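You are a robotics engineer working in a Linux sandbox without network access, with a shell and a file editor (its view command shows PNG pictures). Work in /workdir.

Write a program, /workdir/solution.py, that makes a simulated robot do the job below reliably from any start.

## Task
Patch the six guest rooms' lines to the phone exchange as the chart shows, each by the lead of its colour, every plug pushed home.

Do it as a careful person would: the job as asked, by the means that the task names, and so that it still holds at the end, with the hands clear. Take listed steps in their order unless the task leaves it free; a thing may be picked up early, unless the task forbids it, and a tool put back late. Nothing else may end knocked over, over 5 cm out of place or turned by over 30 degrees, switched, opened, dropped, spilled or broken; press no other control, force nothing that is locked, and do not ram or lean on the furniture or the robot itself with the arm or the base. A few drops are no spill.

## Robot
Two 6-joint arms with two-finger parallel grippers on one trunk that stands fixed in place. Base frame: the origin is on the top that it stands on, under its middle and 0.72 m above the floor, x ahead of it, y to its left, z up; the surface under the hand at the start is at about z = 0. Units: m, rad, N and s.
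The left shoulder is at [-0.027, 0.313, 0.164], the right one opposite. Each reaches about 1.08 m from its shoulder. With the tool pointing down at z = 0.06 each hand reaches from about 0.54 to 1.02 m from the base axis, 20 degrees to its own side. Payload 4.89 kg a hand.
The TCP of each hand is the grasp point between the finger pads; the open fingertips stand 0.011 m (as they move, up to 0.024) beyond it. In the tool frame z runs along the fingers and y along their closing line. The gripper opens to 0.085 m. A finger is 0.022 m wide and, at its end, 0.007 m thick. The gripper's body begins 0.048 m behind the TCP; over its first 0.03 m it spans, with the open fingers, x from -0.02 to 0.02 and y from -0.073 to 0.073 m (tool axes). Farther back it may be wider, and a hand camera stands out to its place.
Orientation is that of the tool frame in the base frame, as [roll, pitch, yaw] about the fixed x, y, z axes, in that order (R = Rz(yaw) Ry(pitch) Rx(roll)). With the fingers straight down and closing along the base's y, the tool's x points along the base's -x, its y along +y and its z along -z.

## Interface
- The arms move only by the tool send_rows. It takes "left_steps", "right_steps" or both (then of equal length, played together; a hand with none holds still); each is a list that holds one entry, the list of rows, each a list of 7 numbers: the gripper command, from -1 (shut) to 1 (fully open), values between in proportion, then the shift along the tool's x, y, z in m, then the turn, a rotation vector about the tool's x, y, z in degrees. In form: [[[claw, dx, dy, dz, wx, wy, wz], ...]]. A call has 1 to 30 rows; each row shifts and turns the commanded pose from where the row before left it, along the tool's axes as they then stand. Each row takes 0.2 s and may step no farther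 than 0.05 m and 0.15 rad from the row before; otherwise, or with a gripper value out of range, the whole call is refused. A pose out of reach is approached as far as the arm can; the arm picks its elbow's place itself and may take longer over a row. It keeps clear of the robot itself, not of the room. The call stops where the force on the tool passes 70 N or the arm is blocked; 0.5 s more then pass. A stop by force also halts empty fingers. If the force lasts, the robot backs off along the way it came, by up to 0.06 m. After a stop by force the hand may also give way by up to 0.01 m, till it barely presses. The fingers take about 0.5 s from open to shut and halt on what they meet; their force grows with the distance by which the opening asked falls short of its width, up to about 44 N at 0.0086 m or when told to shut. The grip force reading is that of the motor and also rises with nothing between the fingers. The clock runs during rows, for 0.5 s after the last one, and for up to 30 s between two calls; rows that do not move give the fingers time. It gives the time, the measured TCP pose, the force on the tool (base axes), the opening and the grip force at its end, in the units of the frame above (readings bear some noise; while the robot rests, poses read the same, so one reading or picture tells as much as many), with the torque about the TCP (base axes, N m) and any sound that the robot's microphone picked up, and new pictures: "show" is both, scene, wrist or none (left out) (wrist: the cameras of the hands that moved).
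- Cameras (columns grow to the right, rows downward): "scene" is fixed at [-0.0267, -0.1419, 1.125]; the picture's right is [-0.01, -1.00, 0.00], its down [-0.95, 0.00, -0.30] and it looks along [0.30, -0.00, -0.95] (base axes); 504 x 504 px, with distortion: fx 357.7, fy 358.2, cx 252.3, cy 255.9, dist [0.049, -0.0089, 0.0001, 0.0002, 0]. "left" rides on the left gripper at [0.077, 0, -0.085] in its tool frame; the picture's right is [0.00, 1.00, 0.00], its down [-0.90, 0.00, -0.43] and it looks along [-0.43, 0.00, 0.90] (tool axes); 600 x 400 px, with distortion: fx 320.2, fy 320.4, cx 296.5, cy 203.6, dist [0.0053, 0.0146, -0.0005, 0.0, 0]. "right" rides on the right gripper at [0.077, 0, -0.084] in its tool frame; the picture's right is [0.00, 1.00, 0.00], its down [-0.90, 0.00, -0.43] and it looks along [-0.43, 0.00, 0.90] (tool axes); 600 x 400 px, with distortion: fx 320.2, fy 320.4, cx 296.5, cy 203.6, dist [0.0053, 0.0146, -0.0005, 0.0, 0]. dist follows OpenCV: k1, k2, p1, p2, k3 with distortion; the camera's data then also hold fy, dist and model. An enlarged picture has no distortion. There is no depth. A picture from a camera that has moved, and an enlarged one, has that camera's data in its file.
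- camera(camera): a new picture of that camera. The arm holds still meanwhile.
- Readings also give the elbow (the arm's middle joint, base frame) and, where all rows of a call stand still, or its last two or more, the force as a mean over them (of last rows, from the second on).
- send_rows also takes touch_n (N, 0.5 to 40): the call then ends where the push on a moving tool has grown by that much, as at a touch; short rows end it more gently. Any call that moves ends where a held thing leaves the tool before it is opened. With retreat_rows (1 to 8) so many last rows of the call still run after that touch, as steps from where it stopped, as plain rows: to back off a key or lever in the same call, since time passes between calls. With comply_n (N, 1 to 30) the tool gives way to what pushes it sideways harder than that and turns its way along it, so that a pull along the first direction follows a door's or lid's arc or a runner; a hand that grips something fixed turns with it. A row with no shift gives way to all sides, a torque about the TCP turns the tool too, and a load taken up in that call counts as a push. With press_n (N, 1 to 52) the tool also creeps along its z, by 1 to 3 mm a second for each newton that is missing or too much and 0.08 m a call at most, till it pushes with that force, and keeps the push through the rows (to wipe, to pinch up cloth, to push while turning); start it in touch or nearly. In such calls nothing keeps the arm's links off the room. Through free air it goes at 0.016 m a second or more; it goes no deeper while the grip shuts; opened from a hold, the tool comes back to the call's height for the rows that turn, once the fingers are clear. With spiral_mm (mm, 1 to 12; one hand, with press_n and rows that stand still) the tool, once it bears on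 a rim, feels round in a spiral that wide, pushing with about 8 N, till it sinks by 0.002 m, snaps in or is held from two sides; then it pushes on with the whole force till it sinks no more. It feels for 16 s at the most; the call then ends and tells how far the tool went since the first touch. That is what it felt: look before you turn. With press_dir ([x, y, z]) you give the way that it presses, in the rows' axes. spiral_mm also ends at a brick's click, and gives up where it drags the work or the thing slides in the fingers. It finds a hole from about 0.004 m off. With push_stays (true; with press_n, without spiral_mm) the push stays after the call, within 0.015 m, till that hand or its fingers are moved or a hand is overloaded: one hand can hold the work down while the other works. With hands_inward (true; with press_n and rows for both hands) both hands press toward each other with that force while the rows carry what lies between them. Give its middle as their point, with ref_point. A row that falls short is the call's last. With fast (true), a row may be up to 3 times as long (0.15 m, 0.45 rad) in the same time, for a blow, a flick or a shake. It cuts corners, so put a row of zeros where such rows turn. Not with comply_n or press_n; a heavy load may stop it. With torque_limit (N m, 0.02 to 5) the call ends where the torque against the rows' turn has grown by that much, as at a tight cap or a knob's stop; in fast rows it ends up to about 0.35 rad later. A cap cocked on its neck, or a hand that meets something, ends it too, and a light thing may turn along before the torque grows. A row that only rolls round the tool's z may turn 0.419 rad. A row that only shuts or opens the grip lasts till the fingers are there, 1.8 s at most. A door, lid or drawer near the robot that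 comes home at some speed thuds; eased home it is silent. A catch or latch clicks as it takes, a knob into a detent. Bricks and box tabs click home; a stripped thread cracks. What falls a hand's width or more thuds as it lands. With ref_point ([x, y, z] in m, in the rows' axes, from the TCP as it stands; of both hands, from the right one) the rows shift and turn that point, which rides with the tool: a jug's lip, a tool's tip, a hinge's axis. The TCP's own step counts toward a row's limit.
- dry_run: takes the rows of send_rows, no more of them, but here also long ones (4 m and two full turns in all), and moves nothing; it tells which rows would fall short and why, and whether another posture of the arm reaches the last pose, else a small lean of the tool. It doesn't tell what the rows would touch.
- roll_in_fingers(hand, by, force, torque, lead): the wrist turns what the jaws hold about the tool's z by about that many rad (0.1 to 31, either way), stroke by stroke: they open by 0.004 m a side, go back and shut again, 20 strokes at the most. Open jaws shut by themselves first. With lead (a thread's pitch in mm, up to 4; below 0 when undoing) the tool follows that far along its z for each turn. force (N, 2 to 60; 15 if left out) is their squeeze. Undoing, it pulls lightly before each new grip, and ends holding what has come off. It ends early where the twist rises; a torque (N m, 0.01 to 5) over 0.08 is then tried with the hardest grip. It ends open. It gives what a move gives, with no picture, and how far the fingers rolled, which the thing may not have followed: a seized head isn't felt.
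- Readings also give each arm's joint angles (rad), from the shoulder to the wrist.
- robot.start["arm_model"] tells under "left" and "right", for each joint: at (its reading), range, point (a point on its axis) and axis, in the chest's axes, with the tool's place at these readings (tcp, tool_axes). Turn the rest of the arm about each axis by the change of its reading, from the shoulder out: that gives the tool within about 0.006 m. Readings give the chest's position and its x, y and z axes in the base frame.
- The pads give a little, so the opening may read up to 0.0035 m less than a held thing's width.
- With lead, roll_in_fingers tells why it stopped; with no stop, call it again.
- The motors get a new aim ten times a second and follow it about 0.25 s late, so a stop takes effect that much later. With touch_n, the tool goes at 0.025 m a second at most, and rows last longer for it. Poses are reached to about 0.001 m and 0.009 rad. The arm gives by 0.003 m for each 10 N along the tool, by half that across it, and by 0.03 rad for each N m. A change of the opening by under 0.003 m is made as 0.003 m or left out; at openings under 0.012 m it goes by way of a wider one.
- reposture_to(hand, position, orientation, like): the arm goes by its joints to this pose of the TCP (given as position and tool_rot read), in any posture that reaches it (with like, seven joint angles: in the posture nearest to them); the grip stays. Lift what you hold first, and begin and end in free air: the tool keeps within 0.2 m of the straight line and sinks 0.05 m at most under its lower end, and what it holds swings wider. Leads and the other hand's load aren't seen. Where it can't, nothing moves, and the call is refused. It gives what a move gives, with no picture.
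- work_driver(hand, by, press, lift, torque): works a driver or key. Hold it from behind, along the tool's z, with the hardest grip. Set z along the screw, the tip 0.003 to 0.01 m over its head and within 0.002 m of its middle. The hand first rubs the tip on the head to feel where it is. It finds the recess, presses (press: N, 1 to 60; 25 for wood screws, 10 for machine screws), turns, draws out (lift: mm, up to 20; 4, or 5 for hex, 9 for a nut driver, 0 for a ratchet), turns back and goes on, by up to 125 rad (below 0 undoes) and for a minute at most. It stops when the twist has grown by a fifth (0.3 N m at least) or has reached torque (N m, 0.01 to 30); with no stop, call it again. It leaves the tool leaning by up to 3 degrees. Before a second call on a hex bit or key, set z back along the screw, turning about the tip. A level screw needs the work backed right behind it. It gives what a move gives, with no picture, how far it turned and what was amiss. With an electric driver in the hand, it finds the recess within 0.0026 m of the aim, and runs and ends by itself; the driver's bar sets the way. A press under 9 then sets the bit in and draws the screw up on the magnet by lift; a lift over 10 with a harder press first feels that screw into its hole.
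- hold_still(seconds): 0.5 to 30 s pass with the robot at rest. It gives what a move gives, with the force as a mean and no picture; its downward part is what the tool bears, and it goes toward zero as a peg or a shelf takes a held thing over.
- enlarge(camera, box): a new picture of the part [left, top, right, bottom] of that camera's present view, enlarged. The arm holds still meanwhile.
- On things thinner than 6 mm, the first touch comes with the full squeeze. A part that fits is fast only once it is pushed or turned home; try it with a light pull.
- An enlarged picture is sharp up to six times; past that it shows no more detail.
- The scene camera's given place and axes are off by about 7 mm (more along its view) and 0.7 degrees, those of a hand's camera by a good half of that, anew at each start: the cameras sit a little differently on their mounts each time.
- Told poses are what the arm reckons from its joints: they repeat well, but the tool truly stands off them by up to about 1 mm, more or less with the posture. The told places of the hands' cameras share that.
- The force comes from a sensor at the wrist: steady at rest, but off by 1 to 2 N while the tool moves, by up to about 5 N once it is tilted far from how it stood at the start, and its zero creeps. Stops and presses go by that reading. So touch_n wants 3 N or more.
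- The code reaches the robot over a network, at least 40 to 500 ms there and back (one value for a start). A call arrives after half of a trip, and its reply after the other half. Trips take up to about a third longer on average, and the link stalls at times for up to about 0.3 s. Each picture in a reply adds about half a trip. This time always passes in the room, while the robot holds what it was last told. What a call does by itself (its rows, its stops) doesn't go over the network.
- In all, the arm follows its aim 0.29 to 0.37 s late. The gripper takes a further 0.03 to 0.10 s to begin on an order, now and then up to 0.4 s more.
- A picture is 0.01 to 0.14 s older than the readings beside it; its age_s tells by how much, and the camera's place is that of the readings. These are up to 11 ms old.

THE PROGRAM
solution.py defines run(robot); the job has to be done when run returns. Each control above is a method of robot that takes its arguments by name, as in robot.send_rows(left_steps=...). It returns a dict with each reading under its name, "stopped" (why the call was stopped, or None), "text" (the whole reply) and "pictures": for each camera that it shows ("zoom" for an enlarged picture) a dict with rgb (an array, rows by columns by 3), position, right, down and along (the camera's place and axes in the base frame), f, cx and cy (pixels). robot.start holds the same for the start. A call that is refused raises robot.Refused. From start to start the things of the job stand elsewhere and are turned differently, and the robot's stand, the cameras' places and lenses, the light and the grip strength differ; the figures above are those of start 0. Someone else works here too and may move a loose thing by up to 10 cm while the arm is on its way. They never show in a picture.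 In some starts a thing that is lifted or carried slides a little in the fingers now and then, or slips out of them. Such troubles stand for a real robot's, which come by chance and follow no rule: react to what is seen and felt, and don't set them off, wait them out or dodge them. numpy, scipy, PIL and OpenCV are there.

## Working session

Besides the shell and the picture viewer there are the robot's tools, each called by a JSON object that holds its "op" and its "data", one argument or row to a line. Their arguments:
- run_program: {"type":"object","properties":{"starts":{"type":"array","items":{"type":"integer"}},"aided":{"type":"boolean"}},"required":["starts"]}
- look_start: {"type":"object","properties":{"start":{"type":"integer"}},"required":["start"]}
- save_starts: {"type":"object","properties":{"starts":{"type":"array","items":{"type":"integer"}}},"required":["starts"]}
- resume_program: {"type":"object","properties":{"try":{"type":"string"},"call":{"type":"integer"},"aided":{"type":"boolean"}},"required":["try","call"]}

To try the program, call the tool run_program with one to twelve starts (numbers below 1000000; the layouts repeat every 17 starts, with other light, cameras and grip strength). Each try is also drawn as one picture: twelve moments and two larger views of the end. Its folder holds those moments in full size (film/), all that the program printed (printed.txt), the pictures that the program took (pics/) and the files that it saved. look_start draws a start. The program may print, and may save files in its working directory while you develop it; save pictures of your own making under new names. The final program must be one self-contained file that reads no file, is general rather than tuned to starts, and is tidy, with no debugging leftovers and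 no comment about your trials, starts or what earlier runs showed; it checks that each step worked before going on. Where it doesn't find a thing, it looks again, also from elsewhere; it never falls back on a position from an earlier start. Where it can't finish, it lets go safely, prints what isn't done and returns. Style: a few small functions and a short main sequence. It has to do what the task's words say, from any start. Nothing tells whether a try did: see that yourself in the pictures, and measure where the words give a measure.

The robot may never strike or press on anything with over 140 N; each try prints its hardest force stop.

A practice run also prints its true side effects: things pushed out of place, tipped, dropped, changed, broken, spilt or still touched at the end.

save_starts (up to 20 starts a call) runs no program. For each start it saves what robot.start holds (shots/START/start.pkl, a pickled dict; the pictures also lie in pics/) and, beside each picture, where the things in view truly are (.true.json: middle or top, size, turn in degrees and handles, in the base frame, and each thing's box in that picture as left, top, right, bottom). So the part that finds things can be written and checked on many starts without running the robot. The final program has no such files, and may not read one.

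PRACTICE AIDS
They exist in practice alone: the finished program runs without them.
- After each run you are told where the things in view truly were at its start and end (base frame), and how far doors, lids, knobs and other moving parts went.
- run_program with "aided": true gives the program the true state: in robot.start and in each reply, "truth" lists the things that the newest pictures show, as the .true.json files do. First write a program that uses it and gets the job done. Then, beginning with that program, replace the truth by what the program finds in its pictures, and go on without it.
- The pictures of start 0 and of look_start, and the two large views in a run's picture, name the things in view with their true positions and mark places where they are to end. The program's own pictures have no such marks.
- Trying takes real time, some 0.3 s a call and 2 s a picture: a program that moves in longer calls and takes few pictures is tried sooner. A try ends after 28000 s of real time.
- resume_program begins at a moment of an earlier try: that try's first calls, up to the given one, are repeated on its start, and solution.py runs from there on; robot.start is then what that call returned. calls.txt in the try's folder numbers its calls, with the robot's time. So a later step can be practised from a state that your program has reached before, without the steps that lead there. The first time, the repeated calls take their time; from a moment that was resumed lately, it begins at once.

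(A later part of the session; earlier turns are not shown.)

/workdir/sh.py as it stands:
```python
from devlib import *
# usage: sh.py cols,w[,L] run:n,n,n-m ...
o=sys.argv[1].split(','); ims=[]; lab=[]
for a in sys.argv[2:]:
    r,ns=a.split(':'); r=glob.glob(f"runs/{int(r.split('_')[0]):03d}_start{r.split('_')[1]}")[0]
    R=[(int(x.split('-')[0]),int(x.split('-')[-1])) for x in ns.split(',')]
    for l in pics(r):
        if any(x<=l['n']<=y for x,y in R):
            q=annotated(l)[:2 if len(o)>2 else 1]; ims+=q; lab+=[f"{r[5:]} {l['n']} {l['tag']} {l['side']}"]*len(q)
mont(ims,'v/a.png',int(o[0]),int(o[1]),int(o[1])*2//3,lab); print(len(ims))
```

{"op": "run_program", "data": {
  "starts": [21,25,26,31,11,12,16,18],
  "aided": true
}}

```text
start 21: the program ran to its end; ended at 1428 s after 930 calls; force stops 0; side effects: none; picture: runs/018_start21/film.png
truly, at the start (base frame, m): red patch lead middle [0.401, -0.49, 0.003]; red phone plug middle [0.525, -0.479, 0.007], turned -121.0 degrees; red phone plug middle [0.508, -0.508, 0.007], turned -121.0 degrees; yellow patch lead middle [0.375, 0.269, 0.003]; yellow phone plug middle [0.494, 0.279, 0.007], turned -79.0 degrees; yellow phone plug middle [0.501, 0.246, 0.007], turned -80.0 degrees; green patch lead middle [0.261, -0.39, 0.003]; green phone plug middle [0.377, -0.439, 0.007], turned -121.0 degrees; green phone plug middle [0.36, -0.468, 0.007], turned -121.0 degrees; blue patch lead middle [0.243, 0.2, 0.004]; blue phone plug middle [0.365, 0.243, 0.007], turned -79.0 degrees; blue phone plug middle [0.363, 0.209, 0.007], turned -74.0 degrees; white patch lead middle [0.182, -0.699, 0.003]; white phone plug middle [0.269, -0.608, 0.007], turned -51.0 degrees; white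 phone plug middle [0.29, -0.635, 0.007], turned -51.0 degrees; purple patch lead middle [0.152, 0.159, 0.004]
truly, at the end (base frame, m): red patch lead middle [0.215, -0.076, 0.029]; red phone plug middle [0.294, -0.213, 0.03], turned -91.0 degrees; red phone plug middle [0.294, 0.057, 0.03], turned -89.0 degrees; yellow patch lead middle [0.196, -0.079, 0.012]; yellow phone plug middle [0.294, -0.177, 0.03], turned -91.0 degrees; yellow phone plug middle [0.294, 0.021, 0.03], turned -89.0 degrees; green patch lead middle [0.219, -0.168, 0.023]; green phone plug middle [0.294, -0.321, 0.03], turned -91.0 degrees; green phone plug middle [0.294, -0.015, 0.03], turned -90.0 degrees; blue patch lead middle [0.21, -0.107, 0.022]; blue phone plug middle [0.294, -0.249, 0.03], turned -92.0 degrees; blue phone plug middle [0.294, -0.051, 0.03], turned -91.0 degrees; white patch lead middle [0.212, -0.221, 0.018]; white phone plug middle [0.294, -0.357, 0.03], turned -91.0 degrees; white phone plug middle [0.294, -0.087, 0.03], turned -90.0 degrees; purple patch lead middle [0.127, 0.032, 0.015]

start 25: the program ran to its end; ended at 1298 s after 650 calls; force stops 0; side effects: none; picture: runs/018_start25/film.png
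truly, at the start (base frame, m): red patch lead middle [0.239, -0.545, 0.003]; red phone plug middle [0.356, -0.498, 0.007], turned -76.0 degrees; red phone plug middle [0.364, -0.531, 0.007], turned -76.0 degrees; yellow patch lead middle [0.21, 0.264, 0.003]; yellow phone plug middle [0.319, 0.327, 0.007], turned -68.0 degrees; yellow phone plug middle [0.332, 0.295, 0.007], turned -68.0 degrees; green patch lead middle [0.407, -0.377, 0.003]; green phone plug middle [0.515, -0.327, 0.007], turned -115.0 degrees; green phone plug middle [0.501, -0.357, 0.007], turned -115.0 degrees; blue patch lead middle [0.151, 0.163, 0.004]; blue phone plug middle [0.258, 0.237, 0.007], turned -58.0 degrees; blue phone plug middle [0.259, 0.212, 0.007], turned -51.0 degrees; white patch lead middle [0.424, -0.519, 0.005]; white phone plug middle [0.527, -0.449, 0.007], turned -63.0 degrees; white phone plug middle [0.542, -0.48, 0.007], turned -63.0 degrees; purple patch lead middle [0.233, 0.126, 0.003]
truly, at the end (base frame, m): red patch lead middle [0.202, -0.103, 0.026]; red phone plug middle [0.294, -0.213, 0.03], turned -90.0 degrees; red phone plug middle [0.294, 0.057, 0.03], turned -90.0 degrees; yellow patch lead middle [0.198, -0.079, 0.011]; yellow phone plug middle [0.294, -0.177, 0.03], turned -90.0 degrees; yellow phone plug middle [0.294, 0.021, 0.03], turned -89.0 degrees; green patch lead middle [0.236, -0.17, 0.024]; green phone plug middle [0.294, -0.015, 0.03], turned -90.0 degrees; green phone plug middle [0.294, -0.321, 0.03], turned -90.0 degrees; blue patch lead middle [0.218, -0.156, 0.018]; blue phone plug middle [0.294, -0.051, 0.03], turned -90.0 degrees; blue phone plug middle [0.294, -0.249, 0.03], turned -90.0 degrees; white patch lead middle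 [0.217, -0.218, 0.028]; white phone plug middle [0.294, -0.357, 0.03], turned -91.0 degrees; white phone plug middle [0.294, -0.087, 0.03], turned -90.0 degrees; purple patch lead middle [0.209, -0.199, 0.021]

start 26: the program ran to its end; ended at 1151 s after 607 calls; force stops 0; side effects: none; picture: runs/018_start26/film.png
truly, at the start (base frame, m): red patch lead middle [0.318, -0.494, 0.003]; red phone plug middle [0.444, -0.492, 0.007], turned -97.0 degrees; red phone plug middle [0.439, -0.526, 0.007], turned -97.0 degrees; yellow patch lead middle [0.353, 0.224, 0.003]; yellow phone plug middle [0.478, 0.221, 0.007], turned -99.0 degrees; yellow phone plug middle [0.473, 0.188, 0.007], turned -99.0 degrees; green patch lead middle [0.3, -0.431, 0.003]; green phone plug middle [0.424, -0.409, 0.007], turned -88.0 degrees; green phone plug middle [0.426, -0.443, 0.007], turned -88.0 degrees; blue patch lead middle [0.211, 0.241, 0.004]; blue phone plug middle [0.336, 0.224, 0.007], turned -105.0 degrees; blue phone plug middle [0.326, 0.191, 0.007], turned -105.0 degrees; white patch lead middle [0.189, -0.647, 0.003]; white phone plug middle [0.296, -0.582, 0.007], turned -66.0 degrees; white phone plug middle [0.31, -0.613, 0.007], turned -66.0 degrees; purple patch lead middle [0.214, 0.132, 0.003]
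truly, at the end (base frame, m): red patch lead middle [0.207, -0.079, 0.021]; red phone plug middle [0.294, -0.213, 0.03], turned -90.0 degrees; red phone plug middle [0.294, 0.057, 0.03], turned -90.0 degrees; yellow patch lead middle [0.197, -0.077, 0.013]; yellow phone plug middle [0.294, -0.177, 0.03], turned -90.0 degrees; yellow phone plug middle [0.294, 0.021, 0.03], turned -90.0 degrees; green patch lead middle [0.206, -0.168, 0.018]; green phone plug middle [0.294, -0.321, 0.03], turned -90.0 degrees; green phone plug middle [0.294, -0.015, 0.03], turned -90.0 degrees; blue patch lead middle [0.196, -0.15, 0.013]; blue phone plug middle [0.294, -0.249, 0.03], turned -91.0 degrees; blue phone plug middle [0.294, -0.051, 0.03], turned -89.0 degrees; white patch lead middle [0.212, -0.221, 0.025]; white phone plug middle [0.294, -0.357, 0.03], turned -91.0 degrees; white phone plug middle [0.294, -0.087, 0.03], turned -90.0 degrees; purple patch lead middle [0.202, -0.217, 0.018]

start 31: the program ran to its end; ended at 1529 s after 785 calls; force stops 0; side effects: none; picture: runs/018_start31/film.png
truly, at the start (base frame, m): red patch lead middle [0.35, -0.543, 0.003]; red phone plug middle [0.472, -0.521, 0.007], turned -83.0 degrees; red phone plug middle [0.476, -0.555, 0.007], turned -83.0 degrees; yellow patch lead middle [0.251, 0.279, 0.003]; yellow phone plug middle [0.374, 0.303, 0.007], turned -87.0 degrees; yellow phone plug middle [0.376, 0.269, 0.007], turned -87.0 degrees; green patch lead middle [0.357, -0.424, 0.003]; green phone plug middle [0.483, -0.421, 0.007], turned -96.0 degrees; green phone plug middle [0.479, -0.455, 0.007], turned -96.0 degrees; blue patch lead middle [0.354, 0.248, 0.003]; blue phone plug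 middle [0.475, 0.268, 0.007], turned -124.0 degrees; blue phone plug middle [0.456, 0.24, 0.007], turned -124.0 degrees; white patch lead middle [0.152, -0.654, 0.003]; white phone plug middle [0.258, -0.586, 0.007], turned -65.0 degrees; white phone plug middle [0.272, -0.617, 0.007], turned -65.0 degrees; purple patch lead middle [0.297, 0.146, 0.003]
truly, at the end (base frame, m): red patch lead middle [0.208, -0.08, 0.022]; red phone plug middle [0.294, -0.213, 0.03], turned -91.0 degrees; red phone plug middle [0.294, 0.057, 0.03], turned -90.0 degrees; yellow patch lead middle [0.197, -0.078, 0.013]; yellow phone plug middle [0.294, -0.177, 0.03], turned -92.0 degrees; yellow phone plug middle [0.294, 0.021, 0.03], turned -89.0 degrees; green patch lead middle [0.187, -0.292, 0.006]; green phone plug middle [0.28, -0.381, 0.007], turned -134.0 degrees; green phone plug middle [0.294, -0.321, 0.03], turned -90.0 degrees; blue patch lead middle [0.211, -0.161, 0.017]; blue phone plug middle [0.294, -0.249, 0.03], turned -90.0 degrees; blue phone plug middle [0.294, -0.051, 0.03], turned -90.0 degrees; white patch lead middle [0.21, -0.221, 0.018]; white phone plug middle [0.294, -0.357, 0.03], turned -91.0 degrees; white phone plug middle [0.294, -0.087, 0.03], turned -90.0 degrees; purple patch lead middle [0.189, -0.203, 0.012]

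start 11: the program ran to its end; ended at 1939 s after 1124 calls; force stops 0; side effects: none; picture: runs/018_start11/film.png
truly, at the start (base frame, m): red patch lead middle [0.253, -0.238, 0.003]; red phone plug middle [0.374, -0.211, 0.007], turned -81.0 degrees; red phone plug middle [0.38, -0.244, 0.007], turned -81.0 degrees; yellow patch lead middle [0.281, 0.539, 0.003]; yellow phone plug middle [0.403, 0.569, 0.007], turned -84.0 degrees; yellow phone plug middle [0.407, 0.535, 0.007], turned -84.0 degrees; green patch lead middle [0.042, -0.121, 0.003]; green phone plug middle [0.167, -0.107, 0.007], turned -91.0 degrees; green phone plug middle [0.166, -0.141, 0.007], turned -91.0 degrees; blue patch lead middle [0.311, 0.488, 0.004]; blue phone plug middle [0.438, 0.5, 0.007], turned -88.0 degrees; blue phone plug middle [0.433, 0.466, 0.007], turned -90.0 degrees; white patch lead middle [0.16, -0.286, 0.003]; white phone plug middle [0.284, -0.264, 0.007], turned -87.0 degrees; white phone plug middle [0.285, -0.298, 0.007], turned -87.0 degrees; purple patch lead middle [0.287, 0.425, 0.003]
truly, at the end (base frame, m): red patch lead middle [0.052, 0.088, 0.015]; red phone plug middle [0.194, 0.087, 0.03], turned -90.0 degrees; red phone plug middle [0.092, -0.042, 0.01], turned -146.0 degrees; yellow patch lead middle [0.169, 0.247, 0.053]; yellow phone plug middle [0.194, 0.123, 0.03], turned -90.0 degrees; yellow phone plug middle [0.194, 0.321, 0.03], turned -91.0 degrees; green patch lead middle [0.117, 0.132, 0.028]; green phone plug middle [0.194, -0.021, 0.03], turned -91.0 degrees; green phone plug middle [0.194, 0.285, 0.03], turned -89.0 degrees; blue patch lead middle [0.083, 0.148, 0.011]; blue phone plug middle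 [0.194, 0.249, 0.03], turned -89.0 degrees; blue phone plug middle [0.194, 0.051, 0.03], turned -90.0 degrees; white patch lead middle [0.12, 0.076, 0.018]; white phone plug middle [0.194, 0.213, 0.03], turned -89.0 degrees; white phone plug middle [0.194, -0.057, 0.03], turned -91.0 degrees; purple patch lead middle [0.091, 0.093, 0.012]

start 12: the program ran to its end; ended at 1853 s after 900 calls; force stops 0; side effects: none; picture: runs/018_start12/film.png
truly, at the start (base frame, m): red patch lead middle [0.343, -0.277, 0.003]; red phone plug middle [0.453, -0.213, 0.007], turned -70.0 degrees; red phone plug middle [0.462, -0.247, 0.007], turned -63.0 degrees; yellow patch lead middle [0.433, 0.529, 0.003]; yellow phone plug middle [0.519, 0.495, 0.007], turned -69.0 degrees; yellow phone plug middle [0.531, 0.463, 0.007], turned -69.0 degrees; green patch lead middle [0.373, -0.102, 0.003]; green phone plug middle [0.496, -0.067, 0.007], turned -92.0 degrees; green phone plug middle [0.495, -0.101, 0.007], turned -92.0 degrees; blue patch lead middle [0.171, 0.558, 0.003]; blue phone plug middle [0.296, 0.544, 0.007], turned -104.0 degrees; blue phone plug middle [0.288, 0.511, 0.007], turned -104.0 degrees; white patch lead middle [0.258, -0.322, 0.004]; white phone plug middle [0.375, -0.276, 0.007], turned -77.0 degrees; white phone plug middle [0.381, -0.3, 0.007], turned -73.0 degrees; purple patch lead middle [0.327, 0.483, 0.003]
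truly, at the end (base frame, m): red patch lead middle [0.21, 0.222, 0.02]; red phone plug middle [0.294, 0.087, 0.03], turned -91.0 degrees; red phone plug middle [0.294, 0.357, 0.03], turned -90.0 degrees; yellow patch lead middle [0.217, 0.232, 0.02]; yellow phone plug middle [0.294, 0.321, 0.03], turned -90.0 degrees; yellow phone plug middle [0.294, 0.123, 0.03], turned -90.0 degrees; green patch lead middle [0.226, 0.132, 0.022]; green phone plug middle [0.294, 0.285, 0.03], turned -90.0 degrees; green phone plug middle [0.294, -0.021, 0.03], turned -91.0 degrees; blue patch lead middle [0.2, 0.151, 0.016]; blue phone plug middle [0.294, 0.051, 0.03], turned -90.0 degrees; blue phone plug middle [0.294, 0.249, 0.03], turned -90.0 degrees; white patch lead middle [0.191, 0.076, 0.02]; white phone plug middle [0.294, 0.213, 0.03], turned -90.0 degrees; white phone plug middle [0.294, -0.057, 0.03], turned -91.0 degrees; purple patch lead middle [0.181, 0.092, 0.015]

start 16: the program ran to its end; ended at 1075 s after 555 calls; force stops 0; side effects: none; picture: runs/018_start16/film.png
truly, at the start (base frame, m): red patch lead middle [0.3, -0.237, 0.003]; red phone plug middle [0.422, -0.205, 0.007], turned -83.0 degrees; red phone plug middle [0.426, -0.239, 0.007], turned -83.0 degrees; yellow patch lead middle [0.168, 0.59, 0.003]; yellow phone plug middle [0.29, 0.622, 0.007], turned -83.0 degrees; yellow phone plug middle [0.294, 0.588, 0.007], turned -83.0 degrees; green patch lead middle [0.292, -0.127, 0.003]; green phone plug middle [0.417, -0.109, 0.007], turned -89.0 degrees; green phone plug middle [0.417, -0.143, 0.007], turned -89.0 degrees; blue patch lead middle [0.276, 0.492, 0.003]; blue phone plug middle [0.396, 0.528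, 0.007], turned -81.0 degrees; blue phone plug middle [0.402, 0.495, 0.007], turned -81.0 degrees; white patch lead middle [0.215, -0.313, 0.003]; white phone plug middle [0.341, -0.312, 0.007], turned -97.0 degrees; white phone plug middle [0.337, -0.346, 0.007], turned -97.0 degrees; purple patch lead middle [0.428, 0.242, 0.029]
truly, at the end (base frame, m): red patch lead middle [0.212, 0.222, 0.02]; red phone plug middle [0.294, 0.087, 0.03], turned -90.0 degrees; red phone plug middle [0.294, 0.357, 0.03], turned -90.0 degrees; yellow patch lead middle [0.194, 0.22, 0.011]; yellow phone plug middle [0.294, 0.123, 0.03], turned -90.0 degrees; yellow phone plug middle [0.294, 0.321, 0.03], turned -89.0 degrees; green patch lead middle [0.223, 0.129, 0.032]; green phone plug middle [0.294, 0.285, 0.029], turned -90.0 degrees; green phone plug middle [0.294, -0.021, 0.03], turned -90.0 degrees; blue patch lead middle [0.2, 0.154, 0.015]; blue phone plug middle [0.294, 0.051, 0.03], turned -90.0 degrees; blue phone plug middle [0.294, 0.249, 0.03], turned -90.0 degrees; white patch lead middle [0.218, 0.078, 0.019]; white phone plug middle [0.294, -0.057, 0.03], turned -91.0 degrees; white phone plug middle [0.294, 0.213, 0.03], turned -90.0 degrees; purple patch lead middle [0.225, 0.072, 0.024]

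start 18: the program ran to its end; ended at 1625 s after 1020 calls; force stops 0; side effects: none; picture: runs/018_start18/film.png
truly, at the start (base frame, m): red patch lead middle [0.341, -0.225, 0.003]; red phone plug middle [0.466, -0.241, 0.007], turned -105.0 degrees; red phone plug middle [0.457, -0.274, 0.007], turned -105.0 degrees; yellow patch lead middle [0.385, 0.519, 0.007]; yellow phone plug middle [0.508, 0.521, 0.007], turned -95.0 degrees; yellow phone plug middle [0.505, 0.487, 0.007], turned -95.0 degrees; green patch lead middle [0.36, -0.156, 0.003]; green phone plug middle [0.481, -0.121, 0.007], turned -82.0 degrees; green phone plug middle [0.486, -0.155, 0.007], turned -82.0 degrees; blue patch lead middle [0.295, 0.534, 0.003]; blue phone plug middle [0.421, 0.519, 0.007], turned -99.0 degrees; blue phone plug middle [0.41, 0.491, 0.007], turned -100.0 degrees; white patch lead middle [0.189, -0.312, 0.003]; white phone plug middle [0.312, -0.342, 0.007], turned -112.0 degrees; white phone plug middle [0.299, -0.374, 0.007], turned -112.0 degrees; purple patch lead middle [0.283, 0.462, 0.003]
truly, at the end (base frame, m): red patch lead middle [0.209, 0.171, 0.03]; red phone plug middle [0.294, 0.037, 0.03], turned -90.0 degrees; red phone plug middle [0.294, 0.307, 0.03], turned -90.0 degrees; yellow patch lead middle [0.21, 0.14, 0.02]; yellow phone plug middle [0.294, 0.073, 0.03], turned 90.0 degrees; yellow phone plug middle [0.294, 0.271, 0.03], turned -89.0 degrees; green patch lead middle [0.204, 0.077, 0.022]; green phone plug middle [0.294, -0.071, 0.03], turned -90.0 degrees; green phone plug middle [0.294, 0.235, 0.031], turned -90.0 degrees; blue patch lead middle [0.203, 0.076, 0.019]; blue phone plug middle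 [0.294, 0.001, 0.03], turned 90.0 degrees; blue phone plug middle [0.294, 0.199, 0.03], turned 91.0 degrees; white patch lead middle [0.197, 0.036, 0.025]; white phone plug middle [0.294, 0.163, 0.03], turned -90.0 degrees; white phone plug middle [0.294, -0.107, 0.03], turned -90.0 degrees; purple patch lead middle [0.201, 0.035, 0.012]
```

```bash
cd /workdir; cat > ins.sh <<'E'
grep inspect runs/$1_start*/out.txt | awk '{s=$1; sub(/.*start/,"",s); sub(/\/.*/,"",s); if(s!=p) printf "\n%s: ",s; p=s; if ($6<-1.0||$6>1||$5<0.6) printf "%s:%s(%s) ",$3,$6,$5}'; echo
E
python3 lg.py 18; sh ins.sh 018
```

```text
== runs/018_start11
blue>114@334 | left relay 0.86 [218 322 7] [0 0 0] 0.02 true [-0.3 -0.7 -0 ] 90 | took 0.0148 32.1 | lay 0.2 0 [120 330 7] -6 | !! 349 touch 
blue>114@351 | left cord 0.81 [83 330 6] [-0 12 -0] 0.018000000000000002 true [-0.5 0.5 -0 ] 90 | took 0.0029 31.3 | lay 0.9 0 [40 420 7] 18
blue>C@402 | left direct 0.85 [35 340 7] [-101 -15 0] 0.026000000000000002 true [7.1 -1.1 5 ] 68 | took 0.0152 31.9 | draw -0.16 0.36 0.29 | held -0.41 x 6.0 z 1.1 pitch 10.6 gap 0.0148 true [7.4 0.3 4.3] 68 | in at 0.0 -1.7
yellow>112@454 | left relay 0.88 [190 389 7] [6 0 0] 0.02 true [0.1 -0.5 -0 ] 90 | took 0.0148 31.4 | lay 2.0 0 [100 300 7] -30
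yellow>112@472 | left relay 0.73 [99 300 7] [-21 0 0] 0.026000000000000002 true [0.2 -0.5 -0 ] 90 | took 0.0148 32.1 | lay 2.2 -20 [40 300 7] -31
purple>D@588 | left direct 0.93 [99 258 7] [11 7 0] 0.026000000000000002 | took 0.0152 31.2 | !! 601 touch | T: the lead caught or slipped on the way.
green>113@714 | right direct 0.94 [-31 -292 7] [-13 15 -0] 0.026000000000000002 true [-1.7 0.8 -0 ] 90 | took 0.0152 31.6 | draw -0.07 0.3 0.13 | held -0.25 x -0.9 z 0.9 pitch -0.2 gap 0.0148 true [-1.1 0.2 -0 ] 90 | in at 0.0 1.7
red>111@779 | right direct 0.80 [41 -264 9] [155 -15 -10] 0.02 true [-0.3 -0.4 -0 ] 90 | took 0.0152 31.6 | held -0.20 x -3.6 z -1.0 pitch -5.6 gap 0.0152 true [-1.2 0.7 1.1] 91 | lay 0.8 0 [-80 -240 7] -40
red>111@803 | left relay 0.95 [-74 -227 7] [-68 0 0] 0.02 true [-1 -0.1 -0 ] 89 | took 0.0148 32.3 | lay 0.6 0 [-120 -240 7] -40
red>111@832 | left relay 0.92 [-114 -244 7] [-62 0 0] 0.026000000000000002 true [-1.9 -0.9 4 ] 70 | took 0.0148 32.4 | lay 1.0 0 [-80 -270 7] -40
red>111@860 | left relay 0.94 [-84 -264 7] [-56 0 0] 0.026000000000000002 true [-1.2 -1 2 ] 76 | took 0.0148 32.0 | lay 1.0 0 [-40 -270 7] -40
red>111@884 | left relay 0.94 [-46 -261 7] [-53 0 0] 0.026000000000000002 true [-1.5 -0.1 -0 ] 88 | took 0.0152 31.4 | lay 1.7 0 [-100 -180 7] -29
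red>111@912 | T: the plug is no longer there.
red>111@920 | right relay 0.94 [-99 -181 7] [-30 12 0] 0.026000000000000002 true [-1.5 -0.5 -0 ] 90 | took 0.0148 32.0 | lay 1.0 0 [-140 -210 7] -36
red>111@946 | left relay 0.93 [-114 -225 7] [-37 0 0] 0.026000000000000002 true [-0.7 -0.6 -0 ] 90 | took 0.0152 32.2 | lay 1.1 0 [-60 -270 7] -40
red>111@968 | left relay 0.77 [-58 -261 7] [-24 0 0] 0.026000000000000002 true [-2.6 -1.3 3 ] 90 | took 0.02 31.5 | T: the lead did not come up in the fingers.
red>111@988 | left cord 0.77 [-84 -250 3] [-26 0 0] 0.018000000000000002 true [0.3 1.1 3 ] 90 | took 0.0068 31.2 | lay 1.5 0 [-120 -270 7] -40
red>111@1013 | left relay 0.84 [-121 -266 7] [-41 0 0] 0.026000000000000002 true [-1.2 -1.3 2 ] 90 | took 0.0152 31.7 | lay 1.7 0 [-40 -300 7] -40
red>111@1045 | left relay 0.94 [-42 -297 7] [-30 0 0] 0.026000000000000002 true [-0.3 0.1 1 ] 93 | took 0.0148 31.5 | lay 1.9 0 [20 -300 7] -40
red>111@1077 | right direct 0.68 [9 -294 7] [156 -15 0] 0.026000000000000002 true [4.7 -0.3 4 ] 107 | took 0.0152 31.9 | held -0.31 x 3.8 z 2.1 pitch -18.0 gap 0.0152 true [4.3 0 4 ] 108 | lay 1.8 0 [-120 -180 7] -29 | LEFT ['111'] 1124 1939.4
== runs/018_start12
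purple>116@288 | left direct 0.89 [130 315 10] [-13 7 20] 0.02 | took 0.0161 29.7 | lay 0.2 0 [40 330 7] -3 | !! 302 touch 
purple>116@304 | left direct 0.61 [48 327 7] [2 0 0] 0.026000000000000002 | !! 313 touch | T: something is in the way of the fingers.
purple>116@314 | left direct 0.65 [44 327 7] [2 7 0] 0.026000000000000002 | !! 323 touch | T: something is in the way of the fingers.
purple>116@324 | left cord 0.42 [-13 328 6] [18 12 0] 0.018000000000000002 | !! 360 touch | T: something is in the way of the fingers.
purple>116@361 | left cord 0.61 [23 339 3] [-17 0 0] 0.018000000000000002 | !! 389 touch | T: something is in the way of the fingers.
purple>116@390 | left cord 0.37 [-38 319 6] [27 12 0] 0.018000000000000002 | took 0.0032 29.5 | lay 0.6 0 [100 360 7] 6
purple>D@453 | right cord 0.69 [-81 307 6] [59 -12 0] 0.018000000000000002 | took 0.0023 29.9 | lay 0.7 0 [-80 210 7] 40
blue>114@513 | left direct 0.84 [-57 320 7] [-34 15 0] 0.026000000000000002 true [-0.3 0.6 -0 ] 90 | took 0.0147 30.0 | held 0.21 x -1.8 z -1.7 pitch -1.9 gap 0.0147 true [-1.4 -0.4 -1.6] 91 | lay 0.2 0 [60 330 7] -18 | !! 540 touch 
white>115@717 | right direct 0.70 [-117 -112 7] [47 0 0] 0.026000000000000002 true [-0.9 -0.4 -0 ] 90 | took 0.0156 29.8 | !! 734 touch | !! 735 the held thing left the tool; the commanded pose is now the measured one'] | !! 737 touch | T: the lead did not come up in the fingers.
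white>115@742 | right direct 0.65 [-116 -112 7] [51 7 0] 0.026000000000000002 true [-1.4 -1 -0 ] 90 | took 0.0152 30.5 | !! 753 touch | !! 756 touch | !! 758 touch | T: the lead did not come up in the fingers.
white>115@760 | right cord 0.49 [-86 -220 3] [23 0 0] 0.018000000000000002 true [6.1 6.7 23 ] 90 | took 0.0023 29.6 | !! 793 touch | !! 796 touch | T: the lead did not come up in the fingers.
white>115@800 | left cord 0.62 [-126 -131 3] [56 0 0] 0.018000000000000002 true [4.9 0.9 -0 ] 90 | took 0.0028 29.5 | lay 0.3 0 [-120 -240 7] -10
white>115@837 | right direct 0.78 [-112 -237 7] [-21 0 0] 0.026000000000000002 true [-6.4 0.3 11 ] 99 | took 0.0152 30.1 | held -0.30 x -4.2 z 7.4 pitch -5.8 gap 0.0147 true [-4.7 -0.1 8.1] 96 | lay 0.1 0 [-140 -270 7] -18
LEFT [] 900 1853.3
== runs/018_start16
LEFT [] 555 1074.6
== runs/018_start18
yellow>A@308 | left cord 0.83 [27 376 3] [23 0 0] 0.018000000000000002 true [-1.3 -0.2 2 ] 86 | took 0.0023 35.0 | lay 0.2 0 [60 330 7] 40
yellow>A@321 | left direct 0.89 [62 356 7] [56 0 0] 0.026000000000000002 true [-1.7 1.7 1 ] 90 | took 0.0141 34.7 | lay 0.4 -58 [100 330 7] 40
yellow>A@342 | left direct 0.84 [105 318 7] [64 0 0] 0.026000000000000002 true [-0.8 1.8 1 ] 90 | took 0.0141 35.7 | lay 0.9 58 [-100 240 7] 19
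yellow>A@358 | right direct 0.62 [-87 235 7] [54 0 0] 0.026000000000000002 true [-0.8 -0.4 -0 ] 90 | took 0.0152 34.5 | held -0.24 x -1.4 z 5.3 pitch -1.7 gap 0.0148 true [-0.8 0.2 4.2] 109 | NOT IN | lay 0.1 0 [-120 210 7] 12 | !! 437 touch 
blue>114@478 | left cord 0.67 [65 392 3] [-10 0 0] 0.018000000000000002 true [-1.6 -0.3 -0 ] 90 | took 0.003 34.3 | lay 0.4 0 [100 300 7] -25
blue>C@524 | left direct 0.85 [-3 335 7] [51 7 0] 0.026000000000000002 true [-2 0.4 1 ] 90 | took 0.0141 34.9 | lay 0.9 58 [-140 210 7] 30
blue>C@548 | right direct 0.88 [-142 226 9] [77 0 20] 0.02 true [-1.7 -1.6 1 ] 90 | took 0.0141 34.5 | lay 1.8 -58 [-160 -30 7] -30
blue>C@742 | right direct 0.74 [-149 3 7] [-71 0 0] 0.026000000000000002 true [-5.3 0.3 9 ] 92 | took 0.0152 34.9 | held 0.41 x -7.3 z 7.8 pitch -8.1 gap 0.0152 true [-7 0.1 7.9] 99 | lay 0.7 0 [-100 210 7] 30
LEFT [] 1020 1624.5
== runs/018_start21
   !! 9 ['left hand out of reach, approached as far as the arm can: row 3 (row 3: the arm would meet the other arm; short by 0.034 m and 0.0 rad)']
purple>116@339 | left cord 0.88 [-92 202 3] [52 0 0] 0.018000000000000002 | !! 345 touch | T: something is in the way of the fingers.
purple>116@346 | left cord 0.79 [-77 192 10] [44 -38 0] 0.018000000000000002 | !! 352 touch | T: something is in the way of the fingers.
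purple>116@353 | left cord 0.90 [-90 202 6] [56 -12 0] 0.018000000000000002 | !! 359 touch | T: something is in the way of the fingers.
purple>116@360 | left cord 0.53 [-78 192 8] [-135 25 0] 0.018000000000000002 | !! 384 touch | T: something is in the way of the fingers.
purple>116@385 | left cord 0.51 [-90 202 3] [-122 0 0] 0.018000000000000002 | !! 409 touch | T: something is in the way of the fingers.
purple>116@410 | left cord 0.46 [-126 140 3] [-121 0 0] 0.018000000000000002 | took 0.0032 32.8 | lay 0.5 0 [-160 210 7] -5
purple>116@441 | left cord 0.64 [-219 203 3] [157 0 0] 0.018000000000000002 | !! 477 touch | T: something is in the way of the fingers.
purple>116@637 | T: no hand fits around the lead.
purple>116@700 | right cord 0.54 [-220 202 3] [158 0 0] 0.018000000000000002 | !! 741 touch | T: something is in the way of the fingers.
purple>116@742 | right cord 0.45 [-207 199 3] [155 0 0] 0.018000000000000002 | took 0.0029 33.3 | lay 0.2 0 [-160 270 7] 15
purple>116@786 | right direct 0.91 [-221 257 7] [86 0 0] 0.026000000000000002 | took 0.0139 32.7 | lay 0.2 -58 [-120 270 7] 3 | !! 806 ["right hand out of reach, approached as far as the arm can: row 6 (row 6: the arm would meet the robot's body; short by 0.005 m and 0.0 rad)"] | !! 807 ["right hand out of reach, approached as far as the arm can: row 2 (row 2: the arm would meet the robot's body; short by 0.005 m and
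purple>116@807 | left direct 0.90 [-101 249 7] [28 0 0] 0.026000000000000002 | took 0.0139 32.9 | lay 0.2 58 [-160 330 7] 20
purple>116@826 | right direct 0.91 [-175 329 7] [73 0 0] 0.026000000000000002 | took 0.0139 33.4 | lay 0.9 -58 [-120 210 7] -3
purple>116@894 | left direct 0.92 [-120 201 7] [-6 0 0] 0.026000000000000002 | took 0.0139 32.5 | lay 0.2 58 [-140 300 7] 25 | LEFT ['116', 'D'] 930 1427.5
== runs/018_start25
   !! 9 ['left hand out of reach, approached as far as the arm can: row 2 (row 2: the arm would meet the other arm; short by 0.01 m and 0.0 rad)']
blue>114@347 | left cord 0.79 [-88 364 3] [35 0 0] 0.018000000000000002 true [-1.5 -0.5 -0 ] 90 | took 0.0028 42.0 | lay 0.2 0 [40 360 7] -7
blue>114@362 | left direct 0.89 [31 362 10] [-11 7 20] 0.02 true [-0.4 -0.5 1 ] 87 | took 0.0165 42.0 | lay 0.2 0 [-40 330 7] -14 | !! 376 touch 
white>F@476 | right direct 0.93 [212 -299 7] [26 7 0] 0.02 true [-2.6 -0.5 -0 ] 90 | took 0.0148 42.1 | held 0.06 x -2.5 z 0.3 pitch -6.7 gap 0.0148 true [-2 -0.2 -0.3] 90 | lay 0.3 0 [120 -330 7] 0
red>B@546 | right cord 0.65 [9 -381 3] [31 0 0] 0.018000000000000002 true [-1 -0.3 -0 ] 90 | took 0.0028 41.8 | lay 0.3 0 [120 -420 7] -15
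red>B@559 | right direct 0.93 [102 -334 7] [28 0 0] 0.026000000000000002 true [-2.3 0.3 1 ] 90 | took 0.014 42.1 | lay 0.1 58 [60 -330 7] 23
LEFT [] 650 1298.2
== runs/018_start26
   !! 9 ['left hand out of reach, approached as far as the arm can: row 2 (row 2: the arm would meet the other arm; short by 0.012 m and 0.0 rad)']
blue>C@311 | left direct 0.83 [-8 370 7] [13 0 0] 0.026000000000000002 true [-0.6 -0.9 -0 ] 90 | took 0.0151 39.2 | held 0.79 x -3.9 z -0.3 pitch 0.6 gap 0.0148 true [-3.6 -0.8 -0.4] 90 | lay 0.3 0 [-100 240 7] 36
white>F@454 | right direct 0.93 [-15 -439 7] [24 7 0] 0.02 true [-1.8 -0.8 -0 ] 90 | took 0.0148 39.7 | held 0.20 x -2.6 z 0.9 pitch -8.2 gap 0.0148 true [-2.2 -0.4 -0.7] 93 | lay 0.2 0 [-20 -360 7] 27
white>F@473 | right direct 0.94 [-25 -360 7] [11 7 0] 0.026000000000000002 true [-1.6 0.1 1 ] 85 | took 0.0148 39.5 | held 0.27 x -2.5 z 1.0 pitch -5.4 gap 0.0148 true [-2.4 0.2 0.4] 90 | lay 0.1 0 [20 -360 7] 26
LEFT [] 607 1151.1
== runs/018_start31
   !! 9 ['left hand out of reach, approached as far as the arm can: row 2 (row 2: the arm would meet the other arm; short by 0.019 m and 0.0 rad)']
green>113@420 | T: no hand fits around the lead.
green>113@426 | T: no hand fits around the lead.
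green>113@429 | T: no hand fits around the lead.
green>113@432 | T: no hand fits around the lead.
green>113@458 | T: no hand fits around the lead.
green>113@484 | T: no hand fits around the lead.
green>113@510 | T: no hand fits around the lead.
green>113@649 | T: no hand fits around the lead.
green>113@652 | T: no hand fits around the lead.
green>113@655 | T: no hand fits around the lead.
green>113@658 | T: no hand fits around the lead.
green>113@684 | T: no hand fits around the lead.
green>113@706 | left cord 0.42 [-110 -132 3] [-53 0 0] 0.018000000000000002 true [80.1 0 23 ] 90 | took 0.0 28.1 | T: the lead did not come up in the fingers.
green>113@737 | T: no hand fits around the lead | LEFT ['113'] 785 1528.8

11: 111:-11.9(-0.19) 115:-0.4(0.58) A:0.2(0.56) 111:-5.0(-0.3) 115:-0.8(0.57) A:-0.4(0.53) 
12: 115:-1.1(0.82) 
16: 
18: F:-1.4(0.77) 
21: 116:-11.4(-0.3) D:-11.4(-0.3) F:-1.1(0.77) 116:-11.4(-0.3) D:-11.4(-0.3) F:-1.7(0.77) 
25: 115:-1.2(0.82) 
26: F:-1.2(0.81) 
31: 113:-11.4(-0.3) 113:-11.4(-0.3) 
```

```bash
cd /workdir && python3 sh.py 3,480 18_21:339-344,786-830 18_31:420-425,649-651 | tail -n 1; python3 lg.py 18_31 -a | cut -c1-75 | head -10
```

```text
8
== runs/018_start31
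   !! 9 ['left hand out of reach, approached as far as the arm can: row 2 (
purple>116@243 | left direct 0.95 [114 282 7] [2 0 0] 0.02 | took 0.0149 37
purple>D@266 | left direct 0.95 [-54 261 7] [52 0 0] 0.026000000000000002 |
yellow>112@289 | left direct 0.89 [68 419 7] [4 0 0] 0.02 true [-0.2 -0.5 -
yellow>A@312 | left direct 0.94 [-63 402 7] [54 7 -0] 0.026000000000000002 
blue>114@344 | left direct 0.92 [149 393 7] [-34 0 0] 0.02 true [-0.1 -0.1 
blue>C@368 | left direct 0.90 [-108 269 7] [30 0 0] 0.026000000000000002 tr
green>E@394 | right direct 0.94 [171 -305 7] [-6 0 0] 0.02 true [-0.2 0.3 -
green>113@420 | T: no hand fits around the lead.
```

View /workdir/v/a.png

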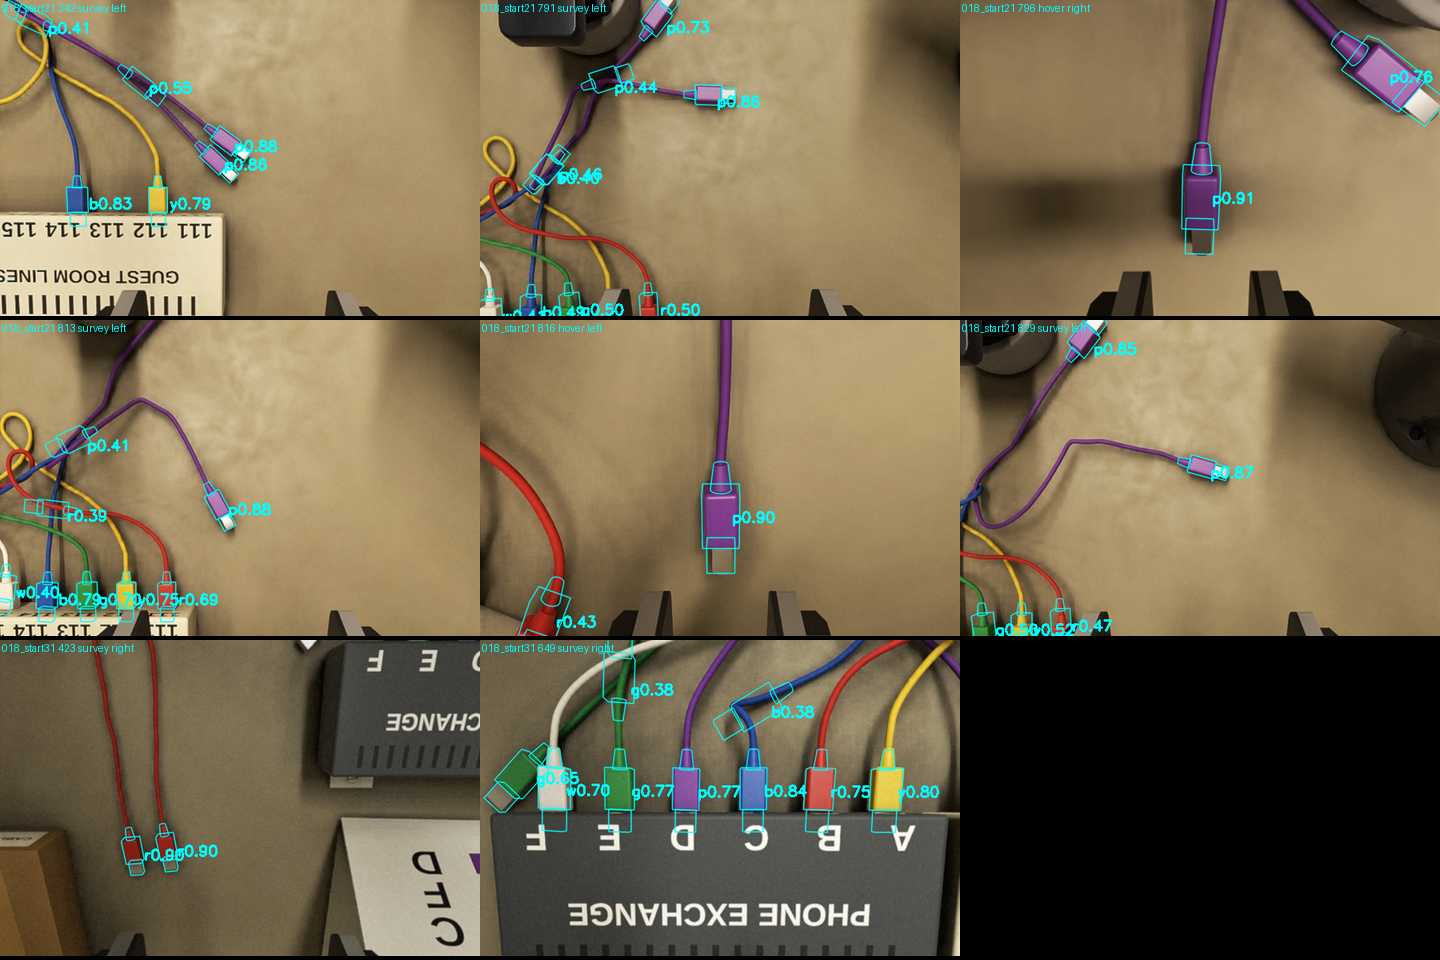

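```bash
cd /workdir && awk '$1>800 && $1<826' runs/018_start11/dry.txt | cut -c1-150 | sed 's/hand would fall short//' | head -8; awk '$1>420 && $1<460' runs/018_start31/dry.txt | cut -c1-150 | sed 's/hand would fall short//' | head -5; python3 sh.py 3,420 18_31:426-427 18_12:304-312 18_11:803-808,1118-1124 18_18:321-326
```

```text
452 right : row 18, 19, 20, 21 (row 18: joint 1, 6 at its end (1 is at the shoulder); short by 0.016 m and 0.07 rad; no clear pos
453 right : row 19, 20, 21, 22, 23, 24 (row 19: joint 1, 6 at its end (1 is at the shoulder); short by 0.016 m and 0.07 rad; no c
454 right : row 19, 20, 21, 22, 23, 24 (row 19: joint 1, 6 at its end (1 is at the shoulder); short by 0.016 m and 0.07 rad; no c
455 right : row 19, 20, 21, 22, 23, 24 (row 19: joint 1, 6 at its end (1 is at the shoulder); short by 0.016 m and 0.07 rad; no c
5
```

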